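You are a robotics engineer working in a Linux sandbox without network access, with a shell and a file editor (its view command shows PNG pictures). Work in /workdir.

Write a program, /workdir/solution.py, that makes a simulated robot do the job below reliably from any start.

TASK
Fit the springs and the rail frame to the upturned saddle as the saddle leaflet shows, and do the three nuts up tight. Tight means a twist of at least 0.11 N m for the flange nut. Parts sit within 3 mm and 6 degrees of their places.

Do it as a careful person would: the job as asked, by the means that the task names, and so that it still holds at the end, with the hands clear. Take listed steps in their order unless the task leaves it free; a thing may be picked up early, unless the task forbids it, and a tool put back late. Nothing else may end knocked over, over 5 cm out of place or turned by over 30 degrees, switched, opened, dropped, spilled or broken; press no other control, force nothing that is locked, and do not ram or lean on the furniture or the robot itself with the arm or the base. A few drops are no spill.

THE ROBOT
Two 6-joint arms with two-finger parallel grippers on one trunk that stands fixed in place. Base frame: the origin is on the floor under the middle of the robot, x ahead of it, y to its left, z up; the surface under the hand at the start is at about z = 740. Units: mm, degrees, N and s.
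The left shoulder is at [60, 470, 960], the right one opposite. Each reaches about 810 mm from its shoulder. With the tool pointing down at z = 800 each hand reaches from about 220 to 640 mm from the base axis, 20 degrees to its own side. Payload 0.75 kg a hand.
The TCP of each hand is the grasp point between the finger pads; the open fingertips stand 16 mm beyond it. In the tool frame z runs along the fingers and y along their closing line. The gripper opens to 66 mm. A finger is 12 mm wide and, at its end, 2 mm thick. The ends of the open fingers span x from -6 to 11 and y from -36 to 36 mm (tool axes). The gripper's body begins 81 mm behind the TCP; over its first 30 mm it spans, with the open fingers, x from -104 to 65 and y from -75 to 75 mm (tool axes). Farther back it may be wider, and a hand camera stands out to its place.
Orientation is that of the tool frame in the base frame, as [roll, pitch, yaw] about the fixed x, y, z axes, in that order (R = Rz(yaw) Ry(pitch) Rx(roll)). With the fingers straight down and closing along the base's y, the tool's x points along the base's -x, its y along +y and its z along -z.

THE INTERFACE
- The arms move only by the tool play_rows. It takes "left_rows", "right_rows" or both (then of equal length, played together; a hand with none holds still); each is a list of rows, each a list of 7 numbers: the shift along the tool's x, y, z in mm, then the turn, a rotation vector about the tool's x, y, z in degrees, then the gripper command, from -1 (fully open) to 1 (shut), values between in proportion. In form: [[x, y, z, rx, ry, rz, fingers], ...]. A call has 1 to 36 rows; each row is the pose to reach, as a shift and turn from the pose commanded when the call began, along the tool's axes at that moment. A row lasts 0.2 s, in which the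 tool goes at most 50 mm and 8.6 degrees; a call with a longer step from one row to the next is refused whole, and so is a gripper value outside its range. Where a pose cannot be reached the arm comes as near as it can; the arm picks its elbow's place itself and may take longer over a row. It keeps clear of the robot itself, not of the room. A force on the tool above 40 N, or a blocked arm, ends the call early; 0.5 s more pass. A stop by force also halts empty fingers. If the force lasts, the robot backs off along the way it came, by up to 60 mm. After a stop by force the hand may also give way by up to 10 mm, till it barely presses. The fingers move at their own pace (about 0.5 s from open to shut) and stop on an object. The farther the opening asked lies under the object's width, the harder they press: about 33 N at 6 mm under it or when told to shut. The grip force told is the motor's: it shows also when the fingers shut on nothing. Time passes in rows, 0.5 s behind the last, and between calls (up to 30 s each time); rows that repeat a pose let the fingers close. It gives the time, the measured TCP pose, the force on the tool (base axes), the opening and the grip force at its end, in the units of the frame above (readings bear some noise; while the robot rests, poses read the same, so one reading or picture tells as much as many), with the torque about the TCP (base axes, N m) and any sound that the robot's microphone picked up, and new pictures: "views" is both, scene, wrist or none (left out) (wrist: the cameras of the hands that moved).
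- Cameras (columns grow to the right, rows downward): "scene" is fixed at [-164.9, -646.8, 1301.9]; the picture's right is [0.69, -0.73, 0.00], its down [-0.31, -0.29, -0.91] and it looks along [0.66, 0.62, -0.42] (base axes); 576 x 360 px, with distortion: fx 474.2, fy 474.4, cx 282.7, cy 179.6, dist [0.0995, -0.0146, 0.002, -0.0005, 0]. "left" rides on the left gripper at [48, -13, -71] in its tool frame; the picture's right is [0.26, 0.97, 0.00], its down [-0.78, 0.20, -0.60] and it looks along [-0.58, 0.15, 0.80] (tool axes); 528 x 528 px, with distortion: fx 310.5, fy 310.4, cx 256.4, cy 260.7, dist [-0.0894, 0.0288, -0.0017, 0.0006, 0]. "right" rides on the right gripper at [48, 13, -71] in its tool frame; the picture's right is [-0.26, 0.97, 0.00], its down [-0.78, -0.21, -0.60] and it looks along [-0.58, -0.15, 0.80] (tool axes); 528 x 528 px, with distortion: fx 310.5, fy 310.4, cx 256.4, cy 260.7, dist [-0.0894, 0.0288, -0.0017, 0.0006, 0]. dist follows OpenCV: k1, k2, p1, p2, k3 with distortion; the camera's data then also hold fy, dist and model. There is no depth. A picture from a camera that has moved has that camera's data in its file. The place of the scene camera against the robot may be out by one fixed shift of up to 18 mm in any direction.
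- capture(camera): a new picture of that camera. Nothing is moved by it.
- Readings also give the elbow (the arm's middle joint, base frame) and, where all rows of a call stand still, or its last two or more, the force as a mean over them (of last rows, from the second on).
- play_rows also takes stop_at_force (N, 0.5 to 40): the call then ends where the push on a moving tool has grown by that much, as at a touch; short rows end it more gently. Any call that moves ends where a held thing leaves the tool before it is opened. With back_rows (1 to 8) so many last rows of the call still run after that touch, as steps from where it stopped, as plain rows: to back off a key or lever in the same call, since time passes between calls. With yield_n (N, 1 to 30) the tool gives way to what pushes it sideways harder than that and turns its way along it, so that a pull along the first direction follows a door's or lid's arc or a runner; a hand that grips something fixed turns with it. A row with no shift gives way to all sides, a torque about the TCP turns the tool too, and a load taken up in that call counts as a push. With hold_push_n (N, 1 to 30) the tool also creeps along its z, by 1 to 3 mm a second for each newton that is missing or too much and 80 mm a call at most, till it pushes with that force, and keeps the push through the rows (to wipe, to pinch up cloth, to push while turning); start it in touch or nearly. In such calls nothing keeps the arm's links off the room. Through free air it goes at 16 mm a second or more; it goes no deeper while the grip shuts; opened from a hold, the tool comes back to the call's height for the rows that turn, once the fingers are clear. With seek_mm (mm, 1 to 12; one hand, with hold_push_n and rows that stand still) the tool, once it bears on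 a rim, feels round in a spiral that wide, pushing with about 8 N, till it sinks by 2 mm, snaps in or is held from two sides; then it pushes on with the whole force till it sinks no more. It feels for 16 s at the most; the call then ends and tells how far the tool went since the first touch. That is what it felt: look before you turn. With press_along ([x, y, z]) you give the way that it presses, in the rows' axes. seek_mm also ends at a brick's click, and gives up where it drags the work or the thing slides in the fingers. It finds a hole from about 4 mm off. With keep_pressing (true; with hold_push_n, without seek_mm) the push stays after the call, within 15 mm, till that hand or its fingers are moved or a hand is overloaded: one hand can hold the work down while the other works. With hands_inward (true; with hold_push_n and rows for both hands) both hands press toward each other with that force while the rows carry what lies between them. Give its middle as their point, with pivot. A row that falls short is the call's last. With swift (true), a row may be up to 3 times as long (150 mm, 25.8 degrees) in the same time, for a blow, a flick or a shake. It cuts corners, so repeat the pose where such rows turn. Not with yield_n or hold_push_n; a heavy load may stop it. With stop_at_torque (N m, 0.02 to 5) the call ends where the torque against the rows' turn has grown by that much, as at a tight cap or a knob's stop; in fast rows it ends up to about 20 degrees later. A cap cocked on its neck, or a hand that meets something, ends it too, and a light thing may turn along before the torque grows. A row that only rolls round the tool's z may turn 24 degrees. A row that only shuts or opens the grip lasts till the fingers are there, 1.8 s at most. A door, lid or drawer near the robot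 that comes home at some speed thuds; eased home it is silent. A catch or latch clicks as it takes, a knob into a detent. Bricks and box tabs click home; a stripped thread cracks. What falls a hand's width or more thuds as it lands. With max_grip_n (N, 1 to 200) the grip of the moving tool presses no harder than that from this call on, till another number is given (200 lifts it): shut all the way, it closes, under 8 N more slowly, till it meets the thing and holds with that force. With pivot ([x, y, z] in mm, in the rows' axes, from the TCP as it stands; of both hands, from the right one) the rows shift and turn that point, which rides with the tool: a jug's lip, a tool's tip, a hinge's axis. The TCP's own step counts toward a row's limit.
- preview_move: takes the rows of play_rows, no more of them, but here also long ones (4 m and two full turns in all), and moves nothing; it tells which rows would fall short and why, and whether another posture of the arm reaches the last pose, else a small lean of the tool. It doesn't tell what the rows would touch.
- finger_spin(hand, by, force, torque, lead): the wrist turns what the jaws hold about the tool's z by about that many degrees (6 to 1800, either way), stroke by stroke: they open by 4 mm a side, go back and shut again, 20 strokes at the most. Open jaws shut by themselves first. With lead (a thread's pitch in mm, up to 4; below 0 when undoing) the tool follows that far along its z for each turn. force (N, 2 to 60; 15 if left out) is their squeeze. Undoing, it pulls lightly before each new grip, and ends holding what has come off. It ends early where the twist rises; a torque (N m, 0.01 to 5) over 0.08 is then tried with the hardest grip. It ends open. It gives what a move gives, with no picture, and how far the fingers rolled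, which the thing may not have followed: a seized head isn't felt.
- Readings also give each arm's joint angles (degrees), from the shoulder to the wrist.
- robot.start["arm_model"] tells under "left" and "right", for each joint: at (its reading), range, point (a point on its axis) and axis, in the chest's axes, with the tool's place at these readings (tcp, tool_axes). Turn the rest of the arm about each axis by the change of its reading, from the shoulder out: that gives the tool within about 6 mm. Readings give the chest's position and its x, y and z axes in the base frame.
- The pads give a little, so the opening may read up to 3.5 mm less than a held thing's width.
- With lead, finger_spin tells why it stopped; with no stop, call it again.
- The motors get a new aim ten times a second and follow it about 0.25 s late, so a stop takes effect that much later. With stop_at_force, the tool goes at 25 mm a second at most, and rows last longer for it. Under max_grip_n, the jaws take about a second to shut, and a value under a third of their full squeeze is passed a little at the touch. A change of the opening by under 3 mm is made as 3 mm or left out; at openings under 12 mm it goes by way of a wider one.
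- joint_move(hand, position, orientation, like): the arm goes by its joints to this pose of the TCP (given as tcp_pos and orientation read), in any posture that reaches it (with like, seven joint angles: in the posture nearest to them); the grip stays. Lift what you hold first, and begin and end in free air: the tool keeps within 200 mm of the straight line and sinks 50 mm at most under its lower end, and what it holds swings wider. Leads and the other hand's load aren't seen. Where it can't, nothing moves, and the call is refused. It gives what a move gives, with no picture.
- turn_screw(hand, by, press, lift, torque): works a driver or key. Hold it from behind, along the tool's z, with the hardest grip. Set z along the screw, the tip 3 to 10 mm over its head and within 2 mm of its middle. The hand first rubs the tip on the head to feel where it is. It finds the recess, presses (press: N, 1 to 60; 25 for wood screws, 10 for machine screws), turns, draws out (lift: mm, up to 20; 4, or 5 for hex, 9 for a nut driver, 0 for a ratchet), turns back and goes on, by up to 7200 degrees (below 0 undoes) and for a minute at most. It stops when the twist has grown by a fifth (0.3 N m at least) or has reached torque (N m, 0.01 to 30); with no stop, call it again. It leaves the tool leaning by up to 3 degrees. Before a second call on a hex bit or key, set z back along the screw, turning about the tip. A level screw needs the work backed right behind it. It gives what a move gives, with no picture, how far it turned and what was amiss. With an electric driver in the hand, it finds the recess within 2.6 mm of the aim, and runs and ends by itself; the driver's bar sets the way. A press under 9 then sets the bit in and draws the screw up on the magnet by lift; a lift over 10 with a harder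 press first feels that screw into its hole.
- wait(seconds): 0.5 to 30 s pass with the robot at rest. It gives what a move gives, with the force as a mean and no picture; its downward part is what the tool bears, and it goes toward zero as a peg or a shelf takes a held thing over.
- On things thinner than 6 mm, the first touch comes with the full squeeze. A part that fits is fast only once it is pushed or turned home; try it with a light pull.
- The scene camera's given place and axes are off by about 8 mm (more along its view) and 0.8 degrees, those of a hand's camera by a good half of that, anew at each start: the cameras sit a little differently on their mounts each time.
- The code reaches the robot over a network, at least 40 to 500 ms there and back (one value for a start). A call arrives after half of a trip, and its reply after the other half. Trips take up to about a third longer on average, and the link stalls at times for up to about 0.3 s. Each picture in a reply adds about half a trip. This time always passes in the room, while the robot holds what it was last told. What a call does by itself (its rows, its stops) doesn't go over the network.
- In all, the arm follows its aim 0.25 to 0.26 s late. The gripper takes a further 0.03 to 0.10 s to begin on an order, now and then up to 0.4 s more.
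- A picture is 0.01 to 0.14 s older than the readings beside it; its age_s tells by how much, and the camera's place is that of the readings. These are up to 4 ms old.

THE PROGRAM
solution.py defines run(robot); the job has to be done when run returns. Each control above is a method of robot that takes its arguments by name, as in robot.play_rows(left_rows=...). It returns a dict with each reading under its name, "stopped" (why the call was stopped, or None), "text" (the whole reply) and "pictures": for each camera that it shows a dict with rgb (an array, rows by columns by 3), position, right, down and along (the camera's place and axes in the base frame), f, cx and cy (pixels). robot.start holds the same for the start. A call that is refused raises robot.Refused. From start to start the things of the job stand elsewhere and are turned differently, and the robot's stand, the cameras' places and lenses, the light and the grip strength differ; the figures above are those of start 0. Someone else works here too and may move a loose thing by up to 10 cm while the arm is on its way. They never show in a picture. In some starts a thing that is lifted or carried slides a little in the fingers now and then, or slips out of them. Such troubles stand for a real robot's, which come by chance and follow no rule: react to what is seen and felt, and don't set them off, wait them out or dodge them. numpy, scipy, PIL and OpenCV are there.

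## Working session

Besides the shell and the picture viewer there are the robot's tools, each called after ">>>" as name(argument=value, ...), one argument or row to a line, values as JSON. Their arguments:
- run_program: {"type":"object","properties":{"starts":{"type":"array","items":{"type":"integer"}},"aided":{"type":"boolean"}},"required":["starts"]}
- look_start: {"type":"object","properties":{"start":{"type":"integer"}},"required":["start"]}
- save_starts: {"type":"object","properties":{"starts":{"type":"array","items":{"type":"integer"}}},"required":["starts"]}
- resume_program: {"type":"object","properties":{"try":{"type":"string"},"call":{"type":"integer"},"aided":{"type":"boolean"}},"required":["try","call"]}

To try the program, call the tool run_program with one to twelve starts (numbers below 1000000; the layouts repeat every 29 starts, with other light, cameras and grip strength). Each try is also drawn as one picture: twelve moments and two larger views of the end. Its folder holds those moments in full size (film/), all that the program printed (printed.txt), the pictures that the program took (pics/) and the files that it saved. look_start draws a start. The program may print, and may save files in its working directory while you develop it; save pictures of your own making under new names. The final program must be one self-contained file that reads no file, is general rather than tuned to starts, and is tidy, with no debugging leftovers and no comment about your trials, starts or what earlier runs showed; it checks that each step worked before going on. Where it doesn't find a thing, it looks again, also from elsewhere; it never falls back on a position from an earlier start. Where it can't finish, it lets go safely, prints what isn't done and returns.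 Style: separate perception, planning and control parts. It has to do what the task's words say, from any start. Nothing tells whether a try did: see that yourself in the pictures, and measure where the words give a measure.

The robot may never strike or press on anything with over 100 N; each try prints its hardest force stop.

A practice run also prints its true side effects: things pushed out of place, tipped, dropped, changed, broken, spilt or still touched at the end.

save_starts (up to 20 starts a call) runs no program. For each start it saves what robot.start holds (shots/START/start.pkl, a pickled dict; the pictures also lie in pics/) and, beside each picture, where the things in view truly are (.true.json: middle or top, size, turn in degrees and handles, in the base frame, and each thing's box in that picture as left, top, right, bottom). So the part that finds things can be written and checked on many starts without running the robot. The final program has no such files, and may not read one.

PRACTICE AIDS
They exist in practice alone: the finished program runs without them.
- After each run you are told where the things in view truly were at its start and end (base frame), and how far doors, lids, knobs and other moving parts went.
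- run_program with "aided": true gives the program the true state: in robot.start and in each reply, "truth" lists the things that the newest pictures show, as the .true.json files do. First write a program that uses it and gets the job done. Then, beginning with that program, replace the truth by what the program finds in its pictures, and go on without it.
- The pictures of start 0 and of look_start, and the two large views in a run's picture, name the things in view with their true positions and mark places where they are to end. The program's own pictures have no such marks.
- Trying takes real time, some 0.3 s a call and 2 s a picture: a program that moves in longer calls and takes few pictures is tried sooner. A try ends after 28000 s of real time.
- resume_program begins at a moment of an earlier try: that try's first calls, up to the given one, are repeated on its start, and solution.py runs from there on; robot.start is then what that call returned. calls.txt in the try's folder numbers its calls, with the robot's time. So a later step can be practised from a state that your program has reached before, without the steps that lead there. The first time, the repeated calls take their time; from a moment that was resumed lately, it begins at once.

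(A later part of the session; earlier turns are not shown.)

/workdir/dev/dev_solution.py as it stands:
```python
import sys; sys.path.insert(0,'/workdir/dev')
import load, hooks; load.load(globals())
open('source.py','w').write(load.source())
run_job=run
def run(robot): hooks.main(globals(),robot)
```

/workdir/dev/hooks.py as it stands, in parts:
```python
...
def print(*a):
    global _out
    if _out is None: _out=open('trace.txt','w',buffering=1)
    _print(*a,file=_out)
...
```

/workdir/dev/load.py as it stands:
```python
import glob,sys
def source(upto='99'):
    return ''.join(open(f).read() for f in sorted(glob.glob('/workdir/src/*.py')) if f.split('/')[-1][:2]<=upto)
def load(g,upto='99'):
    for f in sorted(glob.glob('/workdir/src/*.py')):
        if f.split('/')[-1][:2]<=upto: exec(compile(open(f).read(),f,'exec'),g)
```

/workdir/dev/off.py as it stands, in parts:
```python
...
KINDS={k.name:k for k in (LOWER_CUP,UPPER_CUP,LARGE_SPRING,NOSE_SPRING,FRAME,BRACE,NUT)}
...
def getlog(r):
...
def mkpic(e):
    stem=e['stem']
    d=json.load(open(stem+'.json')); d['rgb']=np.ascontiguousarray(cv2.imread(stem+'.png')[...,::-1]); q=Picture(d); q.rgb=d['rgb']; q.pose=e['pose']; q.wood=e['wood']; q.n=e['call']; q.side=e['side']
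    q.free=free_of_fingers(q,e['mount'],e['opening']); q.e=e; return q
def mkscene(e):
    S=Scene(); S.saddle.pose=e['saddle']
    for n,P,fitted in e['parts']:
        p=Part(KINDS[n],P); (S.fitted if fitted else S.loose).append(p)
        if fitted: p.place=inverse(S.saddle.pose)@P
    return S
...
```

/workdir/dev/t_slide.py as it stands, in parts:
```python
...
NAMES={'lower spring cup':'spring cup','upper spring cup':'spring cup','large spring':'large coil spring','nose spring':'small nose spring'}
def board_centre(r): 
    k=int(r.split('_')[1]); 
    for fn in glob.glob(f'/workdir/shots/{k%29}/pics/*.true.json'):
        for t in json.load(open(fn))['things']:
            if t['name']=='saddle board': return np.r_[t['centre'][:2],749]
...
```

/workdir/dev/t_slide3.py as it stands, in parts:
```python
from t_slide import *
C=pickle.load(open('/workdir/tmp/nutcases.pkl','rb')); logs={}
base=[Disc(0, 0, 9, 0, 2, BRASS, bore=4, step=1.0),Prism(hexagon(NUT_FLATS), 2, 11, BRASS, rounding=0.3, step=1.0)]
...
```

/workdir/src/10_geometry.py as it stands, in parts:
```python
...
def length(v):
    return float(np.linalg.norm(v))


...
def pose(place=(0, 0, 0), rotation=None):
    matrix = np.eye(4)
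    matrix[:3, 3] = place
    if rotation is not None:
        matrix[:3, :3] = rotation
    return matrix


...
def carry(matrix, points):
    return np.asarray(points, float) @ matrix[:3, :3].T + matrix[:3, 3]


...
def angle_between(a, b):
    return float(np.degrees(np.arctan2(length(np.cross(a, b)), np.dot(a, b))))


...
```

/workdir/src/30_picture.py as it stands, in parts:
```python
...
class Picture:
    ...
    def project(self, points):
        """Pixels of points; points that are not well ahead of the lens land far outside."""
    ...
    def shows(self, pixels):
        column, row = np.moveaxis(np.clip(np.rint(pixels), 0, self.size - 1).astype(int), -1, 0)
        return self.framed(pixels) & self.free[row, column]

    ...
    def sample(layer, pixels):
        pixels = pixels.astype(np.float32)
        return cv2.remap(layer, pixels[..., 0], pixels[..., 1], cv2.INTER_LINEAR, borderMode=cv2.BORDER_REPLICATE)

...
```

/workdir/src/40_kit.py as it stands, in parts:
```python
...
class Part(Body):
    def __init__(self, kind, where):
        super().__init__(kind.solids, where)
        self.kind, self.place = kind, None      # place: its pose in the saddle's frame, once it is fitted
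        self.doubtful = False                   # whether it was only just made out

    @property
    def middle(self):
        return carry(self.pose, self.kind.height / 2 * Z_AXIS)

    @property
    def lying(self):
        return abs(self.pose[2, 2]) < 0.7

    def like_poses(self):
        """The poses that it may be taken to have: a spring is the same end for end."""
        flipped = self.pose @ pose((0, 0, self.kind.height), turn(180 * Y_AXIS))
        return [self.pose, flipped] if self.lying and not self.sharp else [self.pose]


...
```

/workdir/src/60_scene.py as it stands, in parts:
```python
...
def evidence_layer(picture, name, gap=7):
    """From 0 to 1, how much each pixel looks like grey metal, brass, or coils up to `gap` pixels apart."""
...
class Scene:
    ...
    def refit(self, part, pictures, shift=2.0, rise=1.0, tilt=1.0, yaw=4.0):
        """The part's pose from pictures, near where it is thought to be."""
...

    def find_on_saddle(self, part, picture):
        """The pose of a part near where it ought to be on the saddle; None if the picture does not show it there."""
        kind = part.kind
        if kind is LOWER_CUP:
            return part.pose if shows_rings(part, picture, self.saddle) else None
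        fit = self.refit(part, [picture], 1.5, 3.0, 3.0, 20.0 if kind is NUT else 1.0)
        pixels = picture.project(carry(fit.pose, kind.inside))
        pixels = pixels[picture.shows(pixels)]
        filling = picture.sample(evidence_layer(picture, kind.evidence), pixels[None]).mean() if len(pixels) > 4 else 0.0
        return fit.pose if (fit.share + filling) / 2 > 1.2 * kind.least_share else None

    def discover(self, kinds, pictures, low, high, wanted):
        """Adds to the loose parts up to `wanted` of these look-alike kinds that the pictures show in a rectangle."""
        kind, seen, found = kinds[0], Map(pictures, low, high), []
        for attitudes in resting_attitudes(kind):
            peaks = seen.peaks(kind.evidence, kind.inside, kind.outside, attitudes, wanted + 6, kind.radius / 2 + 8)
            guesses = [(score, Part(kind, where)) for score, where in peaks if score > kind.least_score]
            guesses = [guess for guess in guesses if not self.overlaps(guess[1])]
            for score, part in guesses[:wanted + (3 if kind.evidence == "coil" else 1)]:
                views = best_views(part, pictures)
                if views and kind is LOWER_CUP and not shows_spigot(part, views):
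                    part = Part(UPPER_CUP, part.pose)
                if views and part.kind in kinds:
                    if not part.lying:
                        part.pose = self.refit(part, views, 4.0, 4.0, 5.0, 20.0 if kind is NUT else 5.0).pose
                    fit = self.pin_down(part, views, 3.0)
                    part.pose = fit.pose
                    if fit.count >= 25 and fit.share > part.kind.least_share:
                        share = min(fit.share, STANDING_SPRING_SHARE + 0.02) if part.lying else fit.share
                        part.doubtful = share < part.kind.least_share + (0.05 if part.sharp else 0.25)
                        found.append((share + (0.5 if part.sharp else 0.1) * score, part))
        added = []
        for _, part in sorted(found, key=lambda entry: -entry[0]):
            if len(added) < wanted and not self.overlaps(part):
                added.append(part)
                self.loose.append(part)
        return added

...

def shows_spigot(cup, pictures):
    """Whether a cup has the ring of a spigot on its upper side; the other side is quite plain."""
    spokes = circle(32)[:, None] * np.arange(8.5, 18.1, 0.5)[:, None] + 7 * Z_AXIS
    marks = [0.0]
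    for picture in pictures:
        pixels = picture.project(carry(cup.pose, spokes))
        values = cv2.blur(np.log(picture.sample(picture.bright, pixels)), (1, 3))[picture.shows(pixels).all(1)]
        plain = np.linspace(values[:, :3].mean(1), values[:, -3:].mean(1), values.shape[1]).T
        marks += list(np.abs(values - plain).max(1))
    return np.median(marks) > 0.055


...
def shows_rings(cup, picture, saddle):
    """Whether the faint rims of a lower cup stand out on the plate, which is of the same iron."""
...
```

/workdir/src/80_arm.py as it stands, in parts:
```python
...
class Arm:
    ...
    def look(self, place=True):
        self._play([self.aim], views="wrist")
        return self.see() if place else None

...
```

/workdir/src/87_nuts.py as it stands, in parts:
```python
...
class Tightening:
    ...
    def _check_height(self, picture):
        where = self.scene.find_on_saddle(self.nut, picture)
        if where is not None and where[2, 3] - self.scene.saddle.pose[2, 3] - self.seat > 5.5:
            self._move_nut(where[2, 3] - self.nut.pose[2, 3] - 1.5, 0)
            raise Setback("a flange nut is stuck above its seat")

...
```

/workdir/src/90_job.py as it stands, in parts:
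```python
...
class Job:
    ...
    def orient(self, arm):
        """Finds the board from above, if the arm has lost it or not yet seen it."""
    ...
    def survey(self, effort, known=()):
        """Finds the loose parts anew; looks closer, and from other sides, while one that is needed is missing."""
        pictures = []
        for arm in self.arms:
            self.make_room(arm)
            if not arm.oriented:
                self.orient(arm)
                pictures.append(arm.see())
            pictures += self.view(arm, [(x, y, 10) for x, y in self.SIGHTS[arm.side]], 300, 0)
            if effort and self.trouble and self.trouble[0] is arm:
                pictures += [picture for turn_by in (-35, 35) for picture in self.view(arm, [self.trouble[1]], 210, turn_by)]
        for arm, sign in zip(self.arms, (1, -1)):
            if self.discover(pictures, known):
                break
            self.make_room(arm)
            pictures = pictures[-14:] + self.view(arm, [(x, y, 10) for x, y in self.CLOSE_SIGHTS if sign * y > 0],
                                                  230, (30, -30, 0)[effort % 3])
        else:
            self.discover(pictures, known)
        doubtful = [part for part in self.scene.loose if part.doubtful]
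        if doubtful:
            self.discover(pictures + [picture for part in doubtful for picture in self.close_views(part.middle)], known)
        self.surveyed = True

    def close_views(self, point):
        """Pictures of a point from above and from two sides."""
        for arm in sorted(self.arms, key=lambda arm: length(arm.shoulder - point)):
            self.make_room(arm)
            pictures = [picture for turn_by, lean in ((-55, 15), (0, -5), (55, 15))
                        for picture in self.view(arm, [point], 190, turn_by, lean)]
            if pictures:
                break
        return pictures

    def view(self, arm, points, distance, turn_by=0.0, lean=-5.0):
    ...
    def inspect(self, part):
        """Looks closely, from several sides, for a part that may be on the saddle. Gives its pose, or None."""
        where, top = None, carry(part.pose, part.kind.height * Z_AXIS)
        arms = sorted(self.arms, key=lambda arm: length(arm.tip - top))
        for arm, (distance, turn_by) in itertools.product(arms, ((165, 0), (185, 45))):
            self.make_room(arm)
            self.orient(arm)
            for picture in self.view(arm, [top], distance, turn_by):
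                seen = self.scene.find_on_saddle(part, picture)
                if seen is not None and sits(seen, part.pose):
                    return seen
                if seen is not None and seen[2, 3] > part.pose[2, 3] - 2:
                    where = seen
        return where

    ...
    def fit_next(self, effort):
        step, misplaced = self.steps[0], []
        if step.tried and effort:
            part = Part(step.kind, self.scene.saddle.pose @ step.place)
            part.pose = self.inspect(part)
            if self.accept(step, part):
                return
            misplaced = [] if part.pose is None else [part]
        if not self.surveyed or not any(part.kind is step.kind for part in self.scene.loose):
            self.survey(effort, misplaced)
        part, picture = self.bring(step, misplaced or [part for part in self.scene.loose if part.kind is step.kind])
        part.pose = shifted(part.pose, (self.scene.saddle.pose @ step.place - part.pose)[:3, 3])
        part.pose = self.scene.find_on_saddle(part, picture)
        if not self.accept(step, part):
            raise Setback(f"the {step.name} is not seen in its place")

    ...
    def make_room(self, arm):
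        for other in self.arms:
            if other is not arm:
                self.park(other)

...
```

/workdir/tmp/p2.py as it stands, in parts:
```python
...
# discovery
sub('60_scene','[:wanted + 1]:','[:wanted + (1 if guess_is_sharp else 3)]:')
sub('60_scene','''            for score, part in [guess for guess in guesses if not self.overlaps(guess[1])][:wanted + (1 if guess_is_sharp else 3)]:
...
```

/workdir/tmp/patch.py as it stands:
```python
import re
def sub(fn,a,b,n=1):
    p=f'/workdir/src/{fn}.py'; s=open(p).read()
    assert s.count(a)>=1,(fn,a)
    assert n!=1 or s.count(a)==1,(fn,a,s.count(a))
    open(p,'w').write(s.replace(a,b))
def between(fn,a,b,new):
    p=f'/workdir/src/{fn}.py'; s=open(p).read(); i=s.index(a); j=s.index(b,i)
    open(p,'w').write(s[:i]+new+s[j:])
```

```bash
cd /workdir/dev; cat > t_seat.py <<'EOF'
from t_slide import *
for d in sorted(glob.glob('/workdir/runs/028_start*')):
    r=d.split('/')[-1].replace('start',''); L=getlog(r); B=board_centre(r)
    R={e['call']:e['reply'] for e in L if e['kind']=='call'}
    for line in open(d+'/springs.txt'):
        if line[0]=='#': print(r,line.strip()); continue
        name,bad,a,b,pl=line.strip().split('|'); qs=[mkpic(e) for e in L if e['kind']=='see' and int(a)<e['call']<=int(b)]
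        S=mkscene(qs[-1].e); K=KINDS[name]; P=S.saddle.pose@pose(eval(pl)); mid=carry(P,(0,0,K.height/2))
        t=min([t for t in R[qs[-1].n]['truth'] if t['name']==NAMES[name]],key=lambda t:length(np.array(t['centre'])-B-mid))
        s=f"{r} {name[:5]} bad={bad[0]} true {f(np.array(t['centre'])-B-mid,0)} tilt {t['tilt']} |"
        for views in (qs,qs[1:],[qs[0],qs[1]],[qs[0],qs[-1]]):
            ft=S.refit(Part(K,P),views,3,5,4); s+=f" {ft.share:.2f} {f(carry(ft.pose,(0,0,K.height/2))-mid)} {angle_between(ft.pose[:3,2],Z_AXIS):.0f} |"
        print(s)
EOF
time python3 t_seat.py
```

```text
028_29 large bad=T true [0 0 -0] tilt 0 | 0.63 [0.2 0.3 -0.2] 1 | 0.63 [0.2 0.4 -0.1] 1 | 0.67 [0.1 -0.2 -0.4] 0 | 0.62 [0.2 0.4 -0.3] 2 |
028_29 large bad=T true [-1 -0 -0] tilt 0 | 0.57 [-1.7 1.3 0.7] 3 | 0.59 [-1.3 1.4 0.8] 3 | 0.61 [-0.9 -0.6 -0.1] 1 | 0.57 [-3.0 1.7 1.1] 4 |
028_29 nose  bad=T true [-0 -0 0] tilt 0 | 0.57 [0.8 0.2 0.5] 4 | 0.54 [0.8 0.1 0.3] 4 | 0.62 [1.0 0.3 0.1] 3 | 0.60 [0.5 0.2 0.6] 3 |
028_30 large bad=T true [0 0 -0] tilt 0 | 0.53 [0.6 0.4 -0.3] 2 | 0.53 [0.8 0.3 -0.4] 1 | 0.55 [-0.1 0.3 0.5] 3 | 0.55 [1.1 1.8 -1.3] 0 |
028_30 large bad=T true [0 1 -0] tilt 0 | 0.54 [0.3 1.9 -1.0] 2 | 0.54 [0.3 2.0 -1.3] 2 | 0.59 [0.3 1.7 -0.3] 1 | 0.54 [0.4 1.0 -1.0] 1 |
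028_30 nose  bad=T true [-0 -1 0] tilt 0 | 0.60 [0.5 -0.1 0.1] 3 | 0.59 [0.5 0.0 -0.0] 3 | 0.64 [0.3 -0.1 0.4] 3 | 0.64 [0.5 -0.2 0.2] 3 |
028_31 large bad=T true [0 1 -0] tilt 0 | 0.60 [1.4 1.0 -0.4] 1 | 0.58 [1.5 0.9 -0.2] 1 | 0.66 [1.1 0.9 0.1] 2 | 0.60 [1.7 1.6 -1.4] 1 |
028_31 large bad=F true [-2 0 -0] tilt 0 | 0.54 [-0.5 0.2 -0.3] 2 | 0.51 [-0.8 0.7 -0.4] 2 | 0.60 [-0.3 0.0 -0.5] 2 | 0.51 [-0.4 -0.1 -0.4] 2 |
028_33 large bad=T true [-0 1 -0] tilt 0 | 0.44 [1.1 1.6 -0.5] 1 | 0.43 [1.1 1.5 -0.3] 1 | 0.46 [0.6 1.1 -0.3] 1 | 0.43 [1.1 1.6 -1.5] 1 |
028_33 large bad=T true [-0 -2 -0] tilt 0 | 0.50 [0.9 -1.7 -0.7] 2 | 0.43 [-1.0 0.3 -1.0] 5 | 0.59 [0.6 -1.5 -0.3] 2 | 0.51 [0.9 -1.9 -0.7] 2 |
028_33 nose  bad=T true [-0 -0 0] tilt 0 | 0.45 [-1.8 -3.2 0.2] 7 | 0.46 [-2.0 -2.8 0.0] 7 | 0.40 [-1.8 -2.9 0.8] 7 | 0.54 [0.7 0.7 0.3] 5 |
028_35 large bad=F true [-2 -1 -0] tilt 0 | 0.59 [-0.7 -0.7 -0.4] 2 | 0.57 [-0.5 -0.7 -0.6] 1 | 0.64 [-1.1 -0.7 0.1] 2 | 0.59 [-0.2 0.1 -0.8] 1 |
028_35 large bad=T true [-1 0 -0] tilt 0 | 0.59 [0.1 0.7 -0.2] 2 | 0.59 [0.1 0.6 -0.2] 2 | 0.62 [0.2 0.7 -0.3] 2 | 0.54 [-0.9 1.5 -0.1] 4 |
028_37 large bad=F true [0 -1 -0] tilt 0 | 0.62 [0.2 -1.1 0.1] 1 | 0.63 [0.2 -0.8 0.2] 1 | 0.66 [0.0 -2.1 -0.2] 2 | 0.61 [0.2 -1.0 0.0] 2 |
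028_37 large bad=T true [-2 1 -0] tilt 0 | 0.64 [-2.6 2.1 0.2] 4 | 0.65 [-2.5 2.2 0.2] 4 | 0.63 [-2.2 2.3 -0.1] 5 | 0.64 [-3.0 2.2 0.5] 4 |
028_37 nose  bad=T true [-3 2 8] tilt 1 | 0.59 [-2.5 3.1 7.8] 2 | 0.58 [-2.7 3.5 7.5] 2 | 0.57 [-1.9 2.8 7.6] 4 | 0.67 [-2.6 3.1 7.9] 2 |
028_38 large bad=F true [-1 0 -0] tilt 0 | 0.47 [-0.6 -0.2 -0.2] 1 | 0.47 [-0.4 0.1 -0.5] 2 | 0.49 [0.7 -1.4 -1.8] 1 | 0.50 [-0.3 -0.7 0.2] 1 |
028_38 large bad=F true [-0 2 -0] tilt 0 | 0.52 [0.1 1.5 -0.6] 2 | 0.52 [-0.2 1.9 -1.2] 1 | 0.55 [0.7 1.7 -0.8] 3 | 0.53 [0.4 1.0 -0.4] 1 |
028_38 nose  bad=F true [-0 -0 0] tilt 0 | 0.50 [0.1 -0.3 0.4] 4 | 0.50 [0.0 -0.1 0.1] 3 | 0.43 [-3.0 1.7 0.3] 7 | 0.50 [-2.5 1.2 -0.8] 7 |
028_40 large bad=T true [-0 1 -0] tilt 0 | 0.62 [0.1 0.4 -0.4] 1 | 0.61 [0.1 0.6 -0.4] 2 | 0.68 [-0.1 0.1 -0.5] 1 | 0.60 [0.5 0.2 -0.5] 2 |
028_40 large bad=F true [-0 0 -0] tilt 0 | 0.59 [-2.0 2.0 0.4] 5 | 0.59 [-1.1 1.1 0.3] 2 | 0.72 [-0.7 -1.1 -0.3] 2 | 0.58 [-2.8 1.8 1.1] 5 |
028_40 nose  bad=T true [0 0 0] tilt 0 | 0.50 [1.0 0.1 0.7] 5 | 0.49 [1.0 0.2 0.4] 5 | 0.47 [0.9 0.4 1.0] 4 | 0.54 [1.1 0.1 0.8] 4 |
real	0m24.039s
user	0m32.070s
sys	0m0.386s
```

```bash
cd /workdir; cat > tmp/p1.py <<'EOF'
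import sys; sys.path.insert(0,'/workdir/tmp')
from patch import *
between('60_scene','    def find_on_saddle(self, part, picture):','    def discover(self, kinds','''    def find_on_saddle(self, part, pictures):
        """The pose of a part near where it ought to be on the saddle; None if the pictures do not show it there."""
        kind = part.kind
        if kind is LOWER_CUP:
            return part.pose if shows_rings(part, pictures[0], self.saddle) else None
        fit = self.refit(part, pictures, *((1.5, 3.0, 3.0, 20.0 if kind is NUT else 1.0) if part.sharp else (3.0, 5.0, 4.0)))
        if (fit.share + filling(Part(kind, fit.pose), pictures)) / 2 < 1.2 * kind.least_share:
            return None
        miss = Part(kind, fit.pose).middle - part.middle
        centred_by_collar = not part.sharp and abs(miss[2]) < 3 and length(miss[:2]) < 7
        return part.pose if centred_by_collar else fit.pose

''')
sub('60_scene','''def shows_spigot(cup, pictures):''','''def filling(part, pictures):
    """How much of the part's body looks like its metal."""
    values = []
    for picture in pictures:
        pixels = picture.project(carry(part.pose, part.kind.inside))
        values += list(picture.sample(evidence_layer(picture, part.kind.evidence), pixels[None])[0, picture.shows(pixels)])
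    return float(np.mean(values)) if len(values) > 4 else 0.0


def shows_spigot(cup, pictures):''')
sub('87_nuts','find_on_saddle(self.nut, picture)','find_on_saddle(self.nut, [picture])')
sub('90_job','find_on_saddle(part, picture)\n                if seen','find_on_saddle(part, [picture])\n                if seen')
sub('90_job','''        where, top = None, carry(part.pose, part.kind.height * Z_AXIS)
''','''        where, top = None, part.top
        if not part.sharp:
            return self.scene.find_on_saddle(part, self.close_views(top))
''')
sub('90_job','''        part.pose = self.scene.find_on_saddle(part, picture)
''','''        part.pose = self.scene.find_on_saddle(part, [picture] + ([] if part.sharp else self.close_views(part.top)))
''')
sub('90_job','''            self.make_room(arm)
            pictures = [picture for turn_by, lean''','''            self.make_room(arm)
            self.orient(arm)
            pictures = [picture for turn_by, lean''')
sub('90_job','''            if pictures:
                break
        return pictures
''','''            if pictures:
                return pictures
        return [arm.look()]
''')
sub('90_job','''key=lambda arm: length(arm.shoulder - point)):''','''key=lambda arm: length(arm.shoulder - point) + length(arm.tip - point) / 2):''')
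sub('40_kit','''    @property
    def lying(self):''','''    @property
    def top(self):
        return carry(self.pose, self.kind.height * Z_AXIS)

    @property
    def lying(self):''')
EOF
python3 tmp/p1.py; cd dev; cat > t_seat2.py <<'EOF'
from t_slide import *
for d in sorted(glob.glob('/workdir/runs/028_start*')):
    r=d.split('/')[-1].replace('start',''); L=getlog(r); B=board_centre(r); s=r
    for line in open(d+'/springs.txt'):
        name,bad,a,b,pl=line.strip().split('|'); qs=[mkpic(e) for e in L if e['kind']=='see' and int(a)<e['call']<=int(b)]
        S=mkscene(qs[-1].e); K=KINDS[name]; P=S.saddle.pose@pose(eval(pl)); w=S.find_on_saddle(Part(K,P),qs)
        ft=S.refit(Part(K,P),qs,3,5,4)
        s+=f" | {len(qs)} {ft.share:.2f} {filling(Part(K,ft.pose),qs):.2f} "+('None' if w is None else f((w-P)[:3,3],0))
        if K is LARGE_SPRING and len(S.fitted)==2:    # the other stud is still empty
            P2=S.saddle.pose@pose(np.array(eval(pl))*(-1,1,1)); S.fitted.append(Part(K,P)); ft=S.refit(Part(K,P2),qs,3,5,4); s+=f" (empty {ft.share:.2f} n{ft.count} {filling(Part(K,ft.pose),qs):.2f})"
    print(s)
EOF
python3 t_seat2.py
```

```text
028_29 | 4 0.63 0.90 [0 0 0] (empty 0.21 n153 0.04) | 4 0.57 0.84 [0 0 0] | 4 0.57 0.73 [0 0 0]
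028_30 | 4 0.53 0.69 [0 0 0] (empty 0.17 n116 0.05) | 4 0.54 0.82 [0 0 0] | 4 0.60 0.63 [0 0 0]
028_31 | 4 0.60 0.59 [0 0 0] (empty 0.12 n141 0.03) | 4 0.54 0.65 [0 0 0]
028_33 | 4 0.44 0.51 [0 0 0] (empty 0.10 n161 0.03) | 4 0.50 0.66 [0 0 0] | 4 0.45 0.48 [0 0 0]
028_35 | 4 0.59 0.78 [0 0 0] (empty 0.14 n138 0.09) | 4 0.59 0.83 [0 0 0]
028_37 | 4 0.62 0.84 [0 0 0] (empty 0.21 n146 0.06) | 4 0.64 0.79 [0 0 0] | 4 0.59 0.74 [-2 3 8]
028_38 | 4 0.47 0.66 [0 0 0] (empty 0.25 n90 0.14) | 4 0.52 0.83 [0 0 0] | 4 0.50 0.62 [0 0 0]
028_40 | 4 0.62 0.84 [0 0 0] (empty 0.24 n145 0.03) | 4 0.59 0.78 [0 0 0] | 4 0.50 0.60 [0 0 0]
```

```bash
cd /workdir; cp dev/dev_solution.py solution.py; rm -f tmp/resume.py; cp -r src old/src_029; python3 -c "
import sys; sys.path.insert(0,'dev'); import load
g={}; load.load(g); print('ok')"; df -h /workdir | tail -1; du -sh runs
```

```text
ok
/dev/vda        252G  6.6G   75G   9% /
5.0G	runs
```

>>> run_program(
  starts=[174,175,176,178,179,180,181,184,186,190,191,196],
  aided=true,
)

```text
start 174: the program ran to its end; ended at 1214 s after 361 calls; force stops 0; side effects: none; picture: runs/029_start174/film.png
truly, at the start (base frame, mm): spring cup middle [385.0, 200.0, 761.0], turned -90.0 degrees; spring cup middle [385.0, 340.0, 757.0], turned -90.0 degrees; large coil spring middle [301.0, 238.0, 770.0], turned 24.0 degrees; spring cup middle [460.0, 200.0, 761.0], turned -90.0 degrees; spring cup middle [460.0, 340.0, 757.0], turned -90.0 degrees; large coil spring middle [596.0, 147.0, 779.0], turned -131.0 degrees; small nose spring middle [609.0, -37.0, 769.0], turned -138.0 degrees; rail frame middle [400.0, -257.0, 764.0], turned 131.0 degrees; cross brace middle [550.0, 295.0, 760.0], turned -90.0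 degrees; flange nut middle [555.0, -167.0, 762.0], turned -90.0 degrees; flange nut middle [555.0, -229.0, 762.0], turned -90.0 degrees; flange nut middle [555.0, -291.0, 762.0], turned -90.0 degrees; saddle top middle [455.0, 15.0, 805.0], turned -90.0 degrees; saddle board middle [480.0, 10.0, 764.0], turned -90.0 degrees
truly, at the end (base frame, mm): spring cup middle [393.0, 90.0, 776.0], turned -73.0 degrees; large coil spring middle [513.0, 89.0, 805.0], turned -49.0 degrees; spring cup middle [513.0, 89.0, 776.0], turned 0.0 degrees; spring cup middle [393.0, 90.0, 833.0], turned -120.0 degrees; large coil spring middle [393.0, 91.0, 805.0], turned -147.0 degrees; rail frame middle [452.0, 3.0, 837.0], turned -91.0 degrees; cross brace middle [453.0, 90.0, 843.0], turned -1.0 degrees; flange nut middle [394.0, 90.0, 851.0], turned -68.0 degrees; cage nut middle [590.0, -515.0, 761.0], turned -90.0 degrees; saddle top middle [453.0, 14.0, 805.0], turned -91.0 degrees
c361 The saddle is assembled and its three nuts are tight.
real time 3059

start 175: the program ran to its end; ended at 1181 s after 400 calls; force stops 0; side effects: none; picture: runs/029_start175/film.png
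truly, at the start (base frame, mm): spring cup middle [385.0, 100.0, 761.0], turned -90.0 degrees; spring cup middle [385.0, 240.0, 757.0], turned -90.0 degrees; large coil spring middle [307.0, -73.0, 770.0], turned -26.0 degrees; spring cup middle [460.0, 100.0, 761.0], turned -90.0 degrees; spring cup middle [460.0, 240.0, 757.0], turned -90.0 degrees; large coil spring middle [499.0, 168.0, 779.0], turned 99.0 degrees; small nose spring middle [308.0, 179.0, 760.0], turned 61.0 degrees; rail frame middle [365.0, -362.0, 763.0], turned -75.0 degrees; cross brace middle [550.0, 195.0, 760.0], turned -90.0 degrees; flange nut middle [555.0, -267.0, 762.0], turned -90.0 degrees; flange nut middle [555.0, -329.0, 762.0], turned -90.0 degrees; flange nut middle [555.0, -391.0, 762.0], turned -90.0 degrees; saddle top middle [455.0, -85.0, 805.0], turned -90.0 degrees; saddle board middle [480.0, -90.0, 764.0], turned -90.0 degrees; saddle leaflet middle [750.0, -365.0, 873.0], turned -90.0 degrees
truly, at the end (base frame, mm): spring cup middle [513.0, -10.0, 776.0], turned -121.0 degrees; spring cup middle [393.0, -10.0, 833.0], turned -165.0 degrees; large coil spring middle [512.0, -9.0, 805.0], turned -43.0 degrees; spring cup middle [393.0, -10.0, 776.0], turned -30.0 degrees; spring cup middle [513.0, -10.0, 833.0], turned -46.0 degrees; large coil spring middle [393.0, -10.0, 805.0], turned 70.0 degrees; small nose spring middle [452.0, -180.0, 792.0], turned -18.0 degrees; rail frame middle [453.0, -96.0, 837.0], turned -90.0 degrees; cross brace middle [453.0, -9.0, 843.0], turned 0.0 degrees; flange nut middle [513.0, -10.0, 851.0], turned -131.0 degrees; flange nut middle [393.0, -10.0, 851.0], turned -152.0 degrees; flange nut middle [453.0, -180.0, 821.0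], turned -109.0 degrees; saddle board middle [480.0, -90.0, 764.0], turned -90.0 degrees; saddle top middle [453.0, -85.0, 805.0], turned -90.0 degrees; cage nut middle [590.0, -615.0, 761.0], turned -90.0 degrees
c400 The saddle is assembled and its three nuts are tight.
real time 3280

start 176: the program ran to its end; ended at 1293 s after 425 calls; force stops 0; side effects: none; picture: runs/029_start176/film.png
truly, at the start (base frame, mm): spring cup middle [385.0, 100.0, 761.0], turned -90.0 degrees; spring cup middle [385.0, 240.0, 757.0], turned -90.0 degrees; large coil spring middle [310.0, 68.0, 770.0], turned -90.0 degrees; spring cup middle [460.0, 100.0, 761.0], turned -90.0 degrees; spring cup middle [460.0, 240.0, 757.0], turned -90.0 degrees; large coil spring middle [460.0, 170.0, 779.0], turned -90.0 degrees; small nose spring middle [348.0, 297.0, 760.0], turned 52.0 degrees; rail frame middle [393.0, -383.0, 764.0], turned -86.0 degrees; cross brace middle [550.0, 195.0, 760.0], turned -90.0 degrees; flange nut middle [555.0, -267.0, 762.0], turned -90.0 degrees; flange nut middle [555.0, -329.0, 762.0], turned -90.0 degrees; flange nut middle [555.0, -391.0, 762.0], turned -90.0 degrees; saddle top middle [455.0, -85.0, 805.0], turned -90.0 degrees; saddle board middle [480.0, -90.0, 764.0], turned -90.0 degrees
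truly, at the end (base frame, mm): spring cup middle [515.0, -11.0, 776.0], turned -104.0 degrees; spring cup middle [395.0, -8.0, 833.0], turned -152.0 degrees; large coil spring middle [514.0, -11.0, 805.0], turned -93.0 degrees; spring cup middle [515.0, -11.0, 833.0], turned -166.0 degrees; small nose spring middle [452.0, -179.0, 792.0], turned -46.0 degrees; rail frame middle [453.0, -95.0, 837.0], turned -91.0 degrees; cross brace middle [455.0, -9.0, 843.0], turned -1.0 degrees; flange nut middle [452.0, -179.0, 821.0], turned -93.0 degrees; saddle board middle [480.0, -90.0, 764.0], turned -90.0 degrees; saddle top middle [454.0, -85.0, 805.0], turned -91.0 degrees
c220 Setback: the flange nut on the nose stud is not seen in its place.
c425 The saddle is assembled and its three nuts are tight.
real time 3478

start 178: the program ran to its end; ended at 1289 s after 455 calls; force stops 0; side effects: none; picture: runs/029_start178/film.png
truly, at the start (base frame, mm): spring cup middle [385.0, 100.0, 761.0], turned -90.0 degrees; spring cup middle [385.0, 240.0, 757.0], turned -90.0 degrees; large coil spring middle [305.0, 63.0, 770.0], turned -152.0 degrees; spring cup middle [460.0, 100.0, 761.0], turned -90.0 degrees; spring cup middle [460.0, 240.0, 757.0], turned -90.0 degrees; large coil spring middle [460.0, 170.0, 779.0], turned -90.0 degrees; small nose spring middle [621.0, -160.0, 769.0], turned -157.0 degrees; rail frame middle [399.0, -333.0, 764.0], turned -174.0 degrees; cross brace middle [550.0, 195.0, 760.0], turned -90.0 degrees; flange nut middle [555.0, -267.0, 762.0], turned -90.0 degrees; flange nut middle [555.0, -329.0, 762.0], turned -90.0 degrees; flange nut middle [555.0, -391.0, 762.0], turned -90.0 degrees; saddle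 top middle [455.0, -85.0, 805.0], turned -90.0 degrees; saddle board middle [480.0, -90.0, 764.0], turned -90.0 degrees
truly, at the end (base frame, mm): spring cup middle [513.0, -9.0, 776.0], turned -104.0 degrees; spring cup middle [393.0, -9.0, 833.0], turned -120.0 degrees; large coil spring middle [512.0, -9.0, 805.0], turned -150.0 degrees; spring cup middle [513.0, -9.0, 833.0], turned -46.0 degrees; small nose spring middle [453.0, -178.0, 792.0], turned -114.0 degrees; rail frame middle [453.0, -94.0, 837.0], turned -90.0 degrees; cross brace middle [452.0, -8.0, 843.0], turned 0.0 degrees; flange nut middle [513.0, -9.0, 851.0], turned -133.0 degrees; flange nut middle [453.0, -179.0, 821.0], turned -77.0 degrees; saddle board middle [480.0, -90.0, 764.0], turned -90.0 degrees; saddle top middle [453.0, -84.0, 805.0], turned -90.0 degrees
c455 The saddle is assembled and its three nuts are tight.
real time 3463

start 179: the program ran to its end; ended at 1553 s after 528 calls; force stops 0; side effects: none; picture: runs/029_start179/film.png
truly, at the start (base frame, mm): spring cup middle [435.0, 250.0, 761.0], turned -90.0 degrees; spring cup middle [435.0, 390.0, 757.0], turned -90.0 degrees; large coil spring middle [356.0, 142.0, 770.0], turned 74.0 degrees; spring cup middle [510.0, 250.0, 761.0], turned -90.0 degrees; spring cup middle [510.0, 390.0, 757.0], turned -90.0 degrees; large coil spring middle [493.0, 458.0, 770.0], turned 64.0 degrees; small nose spring middle [655.0, 104.0, 769.0], turned 84.0 degrees; rail frame middle [459.0, -209.0, 763.0], turned 48.0 degrees; cross brace middle [600.0, 345.0, 760.0], turned -90.0 degrees; flange nut middle [605.0, -117.0, 762.0], turned -90.0 degrees; flange nut middle [605.0, -179.0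, 762.0], turned -90.0 degrees; flange nut middle [605.0, -241.0, 762.0], turned -90.0 degrees; saddle top middle [505.0, 65.0, 805.0], turned -90.0 degrees; saddle board middle [530.0, 60.0, 764.0], turned -90.0 degrees
truly, at the end (base frame, mm): spring cup middle [442.0, 140.0, 776.0], turned -89.0 degrees; spring cup middle [442.0, 139.0, 833.0], turned -120.0 degrees; large coil spring middle [561.0, 140.0, 805.0], turned 59.0 degrees; spring cup middle [562.0, 140.0, 776.0], turned -13.0 degrees; spring cup middle [562.0, 140.0, 833.0], turned -150.0 degrees; large coil spring middle [441.0, 139.0, 805.0], turned 57.0 degrees; small nose spring middle [503.0, -30.0, 792.0], turned 74.0 degrees; rail frame middle [502.0, 54.0, 837.0], turned -90.0 degrees; cross brace middle [502.0, 141.0, 843.0], turned 0.0 degrees; flange nut middle [503.0, -30.0, 821.0], turned -80.0 degrees; flange nut middle [442.0, 140.0, 851.0], turned 147.0 degrees; flange nut middle [562.0, 140.0, 851.0], turned 177.0 degrees; saddle top middle [502.0, 64.0, 805.0], turned -90.0 degrees; cage nut middle [640.0, -465.0, 761.0], turned -90.0 degrees; cage nut middle [640.0, -530.0, 761.0], turned -90.0 degrees
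c66 Setback: the left arm was stopped on its way.
c528 The saddle is assembled and its three nuts are tight.
real time 3992

start 180: the program ran to its end; ended at 1519 s after 486 calls; force stops 0; side effects: none; picture: runs/029_start180/film.png
truly, at the start (base frame, mm): spring cup middle [385.0, 100.0, 761.0], turned -90.0 degrees; spring cup middle [385.0, 240.0, 757.0], turned -90.0 degrees; large coil spring middle [304.0, -56.0, 770.0], turned -98.0 degrees; spring cup middle [460.0, 100.0, 761.0], turned -90.0 degrees; spring cup middle [460.0, 240.0, 757.0], turned -90.0 degrees; large coil spring middle [300.0, 142.0, 770.0], turned -4.0 degrees; small nose spring middle [327.0, 301.0, 760.0], turned -116.0 degrees; rail frame middle [396.0, -323.0, 762.0], turned 16.0 degrees; cross brace middle [550.0, 195.0, 760.0], turned -90.0 degrees; flange nut middle [555.0, -267.0, 762.0], turned -90.0 degrees; flange nut middle [555.0, -329.0, 762.0], turned -90.0 degrees; flange nut middle [555.0, -391.0, 762.0], turned -90.0 degrees; saddle top middle [455.0, -85.0, 805.0], turned -90.0 degrees; saddle board middle [480.0, -90.0, 764.0], turned -90.0 degrees
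truly, at the end (base frame, mm): spring cup middle [513.0, -10.0, 776.0], turned -135.0 degrees; spring cup middle [393.0, -9.0, 833.0], turned -162.0 degrees; large coil spring middle [393.0, -10.0, 805.0], turned -112.0 degrees; spring cup middle [393.0, -9.0, 776.0], turned -76.0 degrees; spring cup middle [513.0, -10.0, 833.0], turned -44.0 degrees; large coil spring middle [512.0, -10.0, 805.0], turned -19.0 degrees; small nose spring middle [453.0, -179.0, 792.0], turned 176.0 degrees; rail frame middle [453.0, -95.0, 837.0], turned -90.0 degrees; cross brace middle [453.0, -9.0, 843.0], turned 0.0 degrees; flange nut middle [513.0, -10.0, 851.0], turned -154.0 degrees; flange nut middle [453.0, -179.0, 821.0], turned -90.0 degrees; saddle board middle [480.0, -90.0, 764.0], turned -90.0 degrees; saddle top middle [453.0, -85.0, 805.0], turned -90.0 degrees
c486 The saddle is assembled and its three nuts are tight.
real time 3837

start 181: the program ran to its end; ended at 1327 s after 482 calls; force stops 0; side effects: none; picture: runs/029_start181/film.png
truly, at the start (base frame, mm): spring cup middle [435.0, 200.0, 761.0], turned -90.0 degrees; spring cup middle [435.0, 340.0, 757.0], turned -90.0 degrees; large coil spring middle [435.0, 270.0, 779.0], turned -90.0 degrees; spring cup middle [510.0, 200.0, 761.0], turned -90.0 degrees; spring cup middle [510.0, 340.0, 757.0], turned -90.0 degrees; large coil spring middle [354.0, 223.0, 770.0], turned 103.0 degrees; small nose spring middle [483.0, 258.0, 769.0], turned 170.0 degrees; rail frame middle [482.0, -266.0, 764.0], turned 177.0 degrees; cross brace middle [600.0, 295.0, 760.0], turned -90.0 degrees; flange nut middle [605.0, -167.0, 762.0], turned -90.0 degrees; flange nut middle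 [605.0, -229.0, 762.0], turned -90.0 degrees; flange nut middle [605.0, -291.0, 762.0], turned -90.0 degrees; saddle top middle [505.0, 15.0, 805.0], turned -90.0 degrees; saddle board middle [530.0, 10.0, 764.0], turned -90.0 degrees
truly, at the end (base frame, mm): spring cup middle [441.0, 91.0, 776.0], turned -62.0 degrees; spring cup middle [441.0, 91.0, 833.0], turned -95.0 degrees; large coil spring middle [561.0, 91.0, 805.0], turned -137.0 degrees; spring cup middle [561.0, 91.0, 776.0], turned -29.0 degrees; spring cup middle [561.0, 90.0, 833.0], turned -60.0 degrees; large coil spring middle [440.0, 91.0, 805.0], turned 99.0 degrees; small nose spring middle [502.0, -79.0, 792.0], turned -169.0 degrees; rail frame middle [501.0, 5.0, 837.0], turned -90.0 degrees; cross brace middle [501.0, 91.0, 843.0], turned 0.0 degrees; flange nut middle [501.0, -79.0, 821.0], turned -79.0 degrees; flange nut middle [562.0, 91.0, 851.0], turned 176.0 degrees; flange nut middle [442.0, 91.0, 851.0], turned -106.0 degrees; cage nut middle [640.0, -515.0, 761.0], turned -90.0 degrees
c482 The saddle is assembled and its three nuts are tight.
real time 3575

start 184: the program ran to its end; ended at 1362 s after 412 calls; force stops 0; side effects: none; picture: runs/029_start184/film.png
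truly, at the start (base frame, mm): spring cup middle [335.0, 150.0, 761.0], turned -90.0 degrees; spring cup middle [335.0, 290.0, 757.0], turned -90.0 degrees; large coil spring middle [365.0, 218.0, 779.0], turned 46.0 degrees; spring cup middle [410.0, 150.0, 761.0], turned -90.0 degrees; spring cup middle [410.0, 290.0, 757.0], turned -90.0 degrees; large coil spring middle [295.0, 353.0, 770.0], turned 177.0 degrees; small nose spring middle [557.0, -102.0, 769.0], turned -159.0 degrees; rail frame middle [359.0, -346.0, 761.0], turned 36.0 degrees; cross brace middle [500.0, 245.0, 760.0], turned -90.0 degrees; flange nut middle [505.0, -217.0, 762.0], turned -90.0 degrees; flange nut middle [505.0, -279.0, 762.0], turned -90.0 degrees; flange nut middle [505.0, -341.0, 762.0], turned -90.0 degrees; saddle top middle [405.0, -35.0, 805.0], turned -90.0 degrees; saddle board middle [430.0, -40.0, 764.0], turned -90.0 degrees
truly, at the end (base frame, mm): spring cup middle [342.0, 42.0, 776.0], turned -1.0 degrees; spring cup middle [462.0, 41.0, 833.0], turned -165.0 degrees; large coil spring middle [461.0, 41.0, 805.0], turned 1.0 degrees; spring cup middle [462.0, 41.0, 776.0], turned -61.0 degrees; spring cup middle [342.0, 41.0, 833.0], turned -120.0 degrees; large coil spring middle [341.0, 42.0, 805.0], turned 150.0 degrees; small nose spring middle [402.0, -129.0, 792.0], turned -148.0 degrees; rail frame middle [402.0, -44.0, 837.0], turned -90.0 degrees; cross brace middle [401.0, 42.0, 843.0], turned 0.0 degrees; flange nut middle [402.0, -128.0, 821.0], turned -82.0 degrees; flange nut middle [342.0, 41.0, 851.0], turned -179.0 degrees; cage nut middle [540.0, -565.0, 761.0], turned -90.0 degrees; dust shield middle [605.0, -565.0, 759.0], turned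 -90.0 degrees; saddle leaflet middle [700.0, -315.0, 873.0], turned -90.0 degrees; saddle board middle [429.0, -39.0, 764.0], turned -90.0 degrees
c412 The saddle is assembled and its three nuts are tight.
real time 3581

start 186: the program ran to its end; ended at 1150 s after 358 calls; force stops 0; side effects: none; picture: runs/029_start186/film.png
truly, at the start (base frame, mm): spring cup middle [335.0, 150.0, 761.0], turned -90.0 degrees; spring cup middle [335.0, 290.0, 757.0], turned -90.0 degrees; large coil spring middle [258.0, 125.0, 770.0], turned 134.0 degrees; spring cup middle [410.0, 150.0, 761.0], turned -90.0 degrees; spring cup middle [410.0, 290.0, 757.0], turned -90.0 degrees; large coil spring middle [566.0, 22.0, 779.0], turned -142.0 degrees; small nose spring middle [563.0, 247.0, 769.0], turned 158.0 degrees; rail frame middle [344.0, -305.0, 764.0], turned -78.0 degrees; cross brace middle [500.0, 245.0, 760.0], turned -90.0 degrees; flange nut middle [505.0, -217.0, 762.0], turned -90.0 degrees; flange nut middle [505.0, -279.0, 762.0], turned -90.0 degrees; flange nut middle [505.0, -341.0, 762.0], turned -90.0 degrees; saddle top middle [405.0, -35.0, 805.0], turned -90.0 degrees; saddle board middle [430.0, -40.0, 764.0], turned -90.0 degrees; saddle leaflet middle [700.0, -315.0, 873.0], turned -90.0 degrees
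truly, at the end (base frame, mm): spring cup middle [343.0, 40.0, 776.0], turned -91.0 degrees; spring cup middle [342.0, 40.0, 833.0], turned -121.0 degrees; large coil spring middle [342.0, 41.0, 805.0], turned -112.0 degrees; small nose spring middle [401.0, -130.0, 792.0], turned 80.0 degrees; rail frame middle [401.0, -46.0, 837.0], turned -91.0 degrees; cross brace middle [402.0, 41.0, 843.0], turned 0.0 degrees; flange nut middle [343.0, 40.0, 851.0], turned -148.0 degrees; cage nut middle [540.0, -565.0, 761.0], turned -90.0 degrees; cage nut middle [540.0, -630.0, 761.0], turned -90.0 degrees; dust shield middle [605.0, -565.0, 759.0], turned -90.0 degrees; saddle leaflet middle [700.0, -315.0, 873.0], turned -90.0 degrees; saddle board middle [428.0, -40.0, 764.0], turned -90.0 degrees
c218 Setback: the flange nut on the nose stud is not seen in its place.
c358 The saddle is assembled and its three nuts are tight.
real time 2902

start 190: the program ran to its end; ended at 1351 s after 431 calls; force stops 0; side effects: none; picture: runs/029_start190/film.png
truly, at the start (base frame, mm): spring cup middle [335.0, 50.0, 761.0], turned -90.0 degrees; spring cup middle [335.0, 190.0, 757.0], turned -90.0 degrees; large coil spring middle [279.0, 254.0, 774.0], turned -86.0 degrees; spring cup middle [410.0, 50.0, 761.0], turned -90.0 degrees; spring cup middle [410.0, 190.0, 757.0], turned -90.0 degrees; large coil spring middle [253.0, -92.0, 770.0], turned -54.0 degrees; small nose spring middle [259.0, 123.0, 760.0], turned -41.0 degrees; rail frame middle [357.0, -483.0, 763.0], turned -12.0 degrees; cross brace middle [500.0, 145.0, 760.0], turned -90.0 degrees; flange nut middle [505.0, -317.0, 762.0], turned -90.0 degrees; flange nut middle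 [505.0, -379.0, 762.0], turned -90.0 degrees; flange nut middle [505.0, -441.0, 762.0], turned -90.0 degrees; saddle top middle [405.0, -135.0, 805.0], turned -90.0 degrees; saddle board middle [430.0, -140.0, 764.0], turned -90.0 degrees; folded orange t-shirt middle [725.0, 142.0, 771.0], turned -89.0 degrees; folded orange t-shirt middle [730.0, 148.0, 750.0], turned -91.0 degrees
truly, at the end (base frame, mm): spring cup middle [462.0, -60.0, 776.0], turned -108.0 degrees; spring cup middle [342.0, -60.0, 833.0], turned -44.0 degrees; large coil spring middle [342.0, -61.0, 805.0], turned 93.0 degrees; spring cup middle [462.0, -60.0, 833.0], turned -45.0 degrees; large coil spring middle [462.0, -60.0, 805.0], turned -63.0 degrees; small nose spring middle [403.0, -230.0, 792.0], turned -28.0 degrees; rail frame middle [402.0, -145.0, 837.0], turned -90.0 degrees; cross brace middle [402.0, -59.0, 843.0], turned 0.0 degrees; flange nut middle [403.0, -230.0, 821.0], turned -96.0 degrees; flange nut middle [462.0, -60.0, 851.0], turned 18.0 degrees; saddle board middle [430.0, -141.0, 764.0], turned -90.0 degrees; saddle top middle [403.0, -135.0, 805.0], turned -90.0 degrees; saddle leaflet middle [700.0, -415.0, 873.0], turned -90.0 degrees
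c68 Setback: the large spring is not held rightly.
c87 Setback: the large spring is not where it was.
c105 Setback: the large spring is not where it was.
c431 The saddle is assembled and its three nuts are tight.
real time 3093

start 191: the program ran to its end; ended at 1338 s after 416 calls; force stops 0; side effects: none; picture: runs/029_start191/film.png
truly, at the start (base frame, mm): spring cup middle [385.0, 200.0, 761.0], turned -90.0 degrees; spring cup middle [385.0, 340.0, 757.0], turned -90.0 degrees; large coil spring middle [308.0, 56.0, 774.0], turned 111.0 degrees; spring cup middle [460.0, 200.0, 761.0], turned -90.0 degrees; spring cup middle [460.0, 340.0, 757.0], turned -90.0 degrees; large coil spring middle [495.0, 269.0, 779.0], turned 116.0 degrees; small nose spring middle [620.0, 119.0, 769.0], turned 7.0 degrees; rail frame middle [418.0, -267.0, 769.0], turned -70.0 degrees; cross brace middle [550.0, 295.0, 760.0], turned -90.0 degrees; flange nut middle [555.0, -167.0, 762.0], turned -90.0 degrees; flange nut middle [555.0, -229.0, 762.0], turned -90.0 degrees; flange nut middle [555.0, -291.0, 762.0], turned -90.0 degrees; saddle top middle [455.0, 15.0, 805.0], turned -90.0 degrees; saddle board middle [480.0, 10.0, 764.0], turned -90.0 degrees
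truly, at the end (base frame, mm): spring cup middle [392.0, 91.0, 776.0], turned -98.0 degrees; spring cup middle [392.0, 91.0, 833.0], turned -120.0 degrees; large coil spring middle [393.0, 91.0, 805.0], turned -67.0 degrees; spring cup middle [512.0, 90.0, 776.0], turned -76.0 degrees; spring cup middle [512.0, 90.0, 833.0], turned -168.0 degrees; large coil spring middle [513.0, 91.0, 805.0], turned 86.0 degrees; small nose spring middle [451.0, -79.0, 792.0], turned 9.0 degrees; rail frame middle [452.0, 5.0, 837.0], turned -90.0 degrees; cross brace middle [452.0, 91.0, 843.0], turned 0.0 degrees; flange nut middle [393.0, 91.0, 851.0], turned 99.0 degrees; flange nut middle [513.0, 90.0, 851.0], turned 146.0 degrees; flange nut middle [451.0, -79.0, 821.0], turned -103.0 degrees; cage nut middle [590.0, -515.0, 761.0], turned -90.0 degrees; cage nut middle [590.0, -580.0, 761.0], turned -90.0 degrees; saddle top middle [452.0, 15.0, 805.0], turned -90.0 degrees; dust shield middle [655.0, -515.0, 759.0], turned -90.0 degrees
c47 Setback: the large spring is not where it was.
c416 The saddle is assembled and its three nuts are tight.
real time 3271

start 196: the program ran to its end; ended at 1913 s after 583 calls; force stops 0; side effects: none; picture: runs/029_start196/film.png
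truly, at the start (base frame, mm): spring cup middle [385.0, 100.0, 761.0], turned -90.0 degrees; spring cup middle [385.0, 240.0, 757.0], turned -90.0 degrees; large coil spring middle [353.0, 307.0, 770.0], turned 111.0 degrees; spring cup middle [460.0, 100.0, 761.0], turned -90.0 degrees; spring cup middle [460.0, 240.0, 757.0], turned -90.0 degrees; large coil spring middle [594.0, -102.0, 779.0], turned 176.0 degrees; small nose spring middle [598.0, -153.0, 769.0], turned -107.0 degrees; rail frame middle [384.0, -389.0, 762.0], turned -12.0 degrees; cross brace middle [550.0, 195.0, 760.0], turned -90.0 degrees; flange nut middle [555.0, -267.0, 762.0], turned -90.0 degrees; flange nut middle [555.0, -329.0, 762.0], turned -90.0 degrees; flange nut middle [555.0, -391.0, 762.0], turned -90.0 degrees; saddle top middle [455.0, -85.0, 805.0], turned -90.0 degrees; saddle board middle [480.0, -90.0, 764.0], turned -90.0 degrees
truly, at the end (base frame, mm): spring cup middle [513.0, -9.0, 776.0], turned -121.0 degrees; spring cup middle [393.0, -9.0, 833.0], turned -135.0 degrees; large coil spring middle [512.0, -9.0, 805.0], turned 33.0 degrees; spring cup middle [393.0, -9.0, 776.0], turned -75.0 degrees; spring cup middle [513.0, -9.0, 833.0], turned -165.0 degrees; large coil spring middle [393.0, -9.0, 805.0], turned -137.0 degrees; small nose spring middle [452.0, -179.0, 792.0], turned -128.0 degrees; rail frame middle [453.0, -94.0, 837.0], turned -90.0 degrees; cross brace middle [453.0, -8.0, 843.0], turned 0.0 degrees; flange nut middle [393.0, -9.0, 851.0], turned 170.0 degrees; flange nut middle [453.0, -179.0, 821.0], turned -84.0 degrees; saddle board middle [480.0, -90.0, 764.0], turned -90.0 degrees; saddle top middle [453.0, -84.0, 805.0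], turned -90.0 degrees
c103 Setback: the large spring is not where it was.
c124 Setback: the large spring is not where it was.
c583 The saddle is assembled and its three nuts are tight.
real time 4242
```

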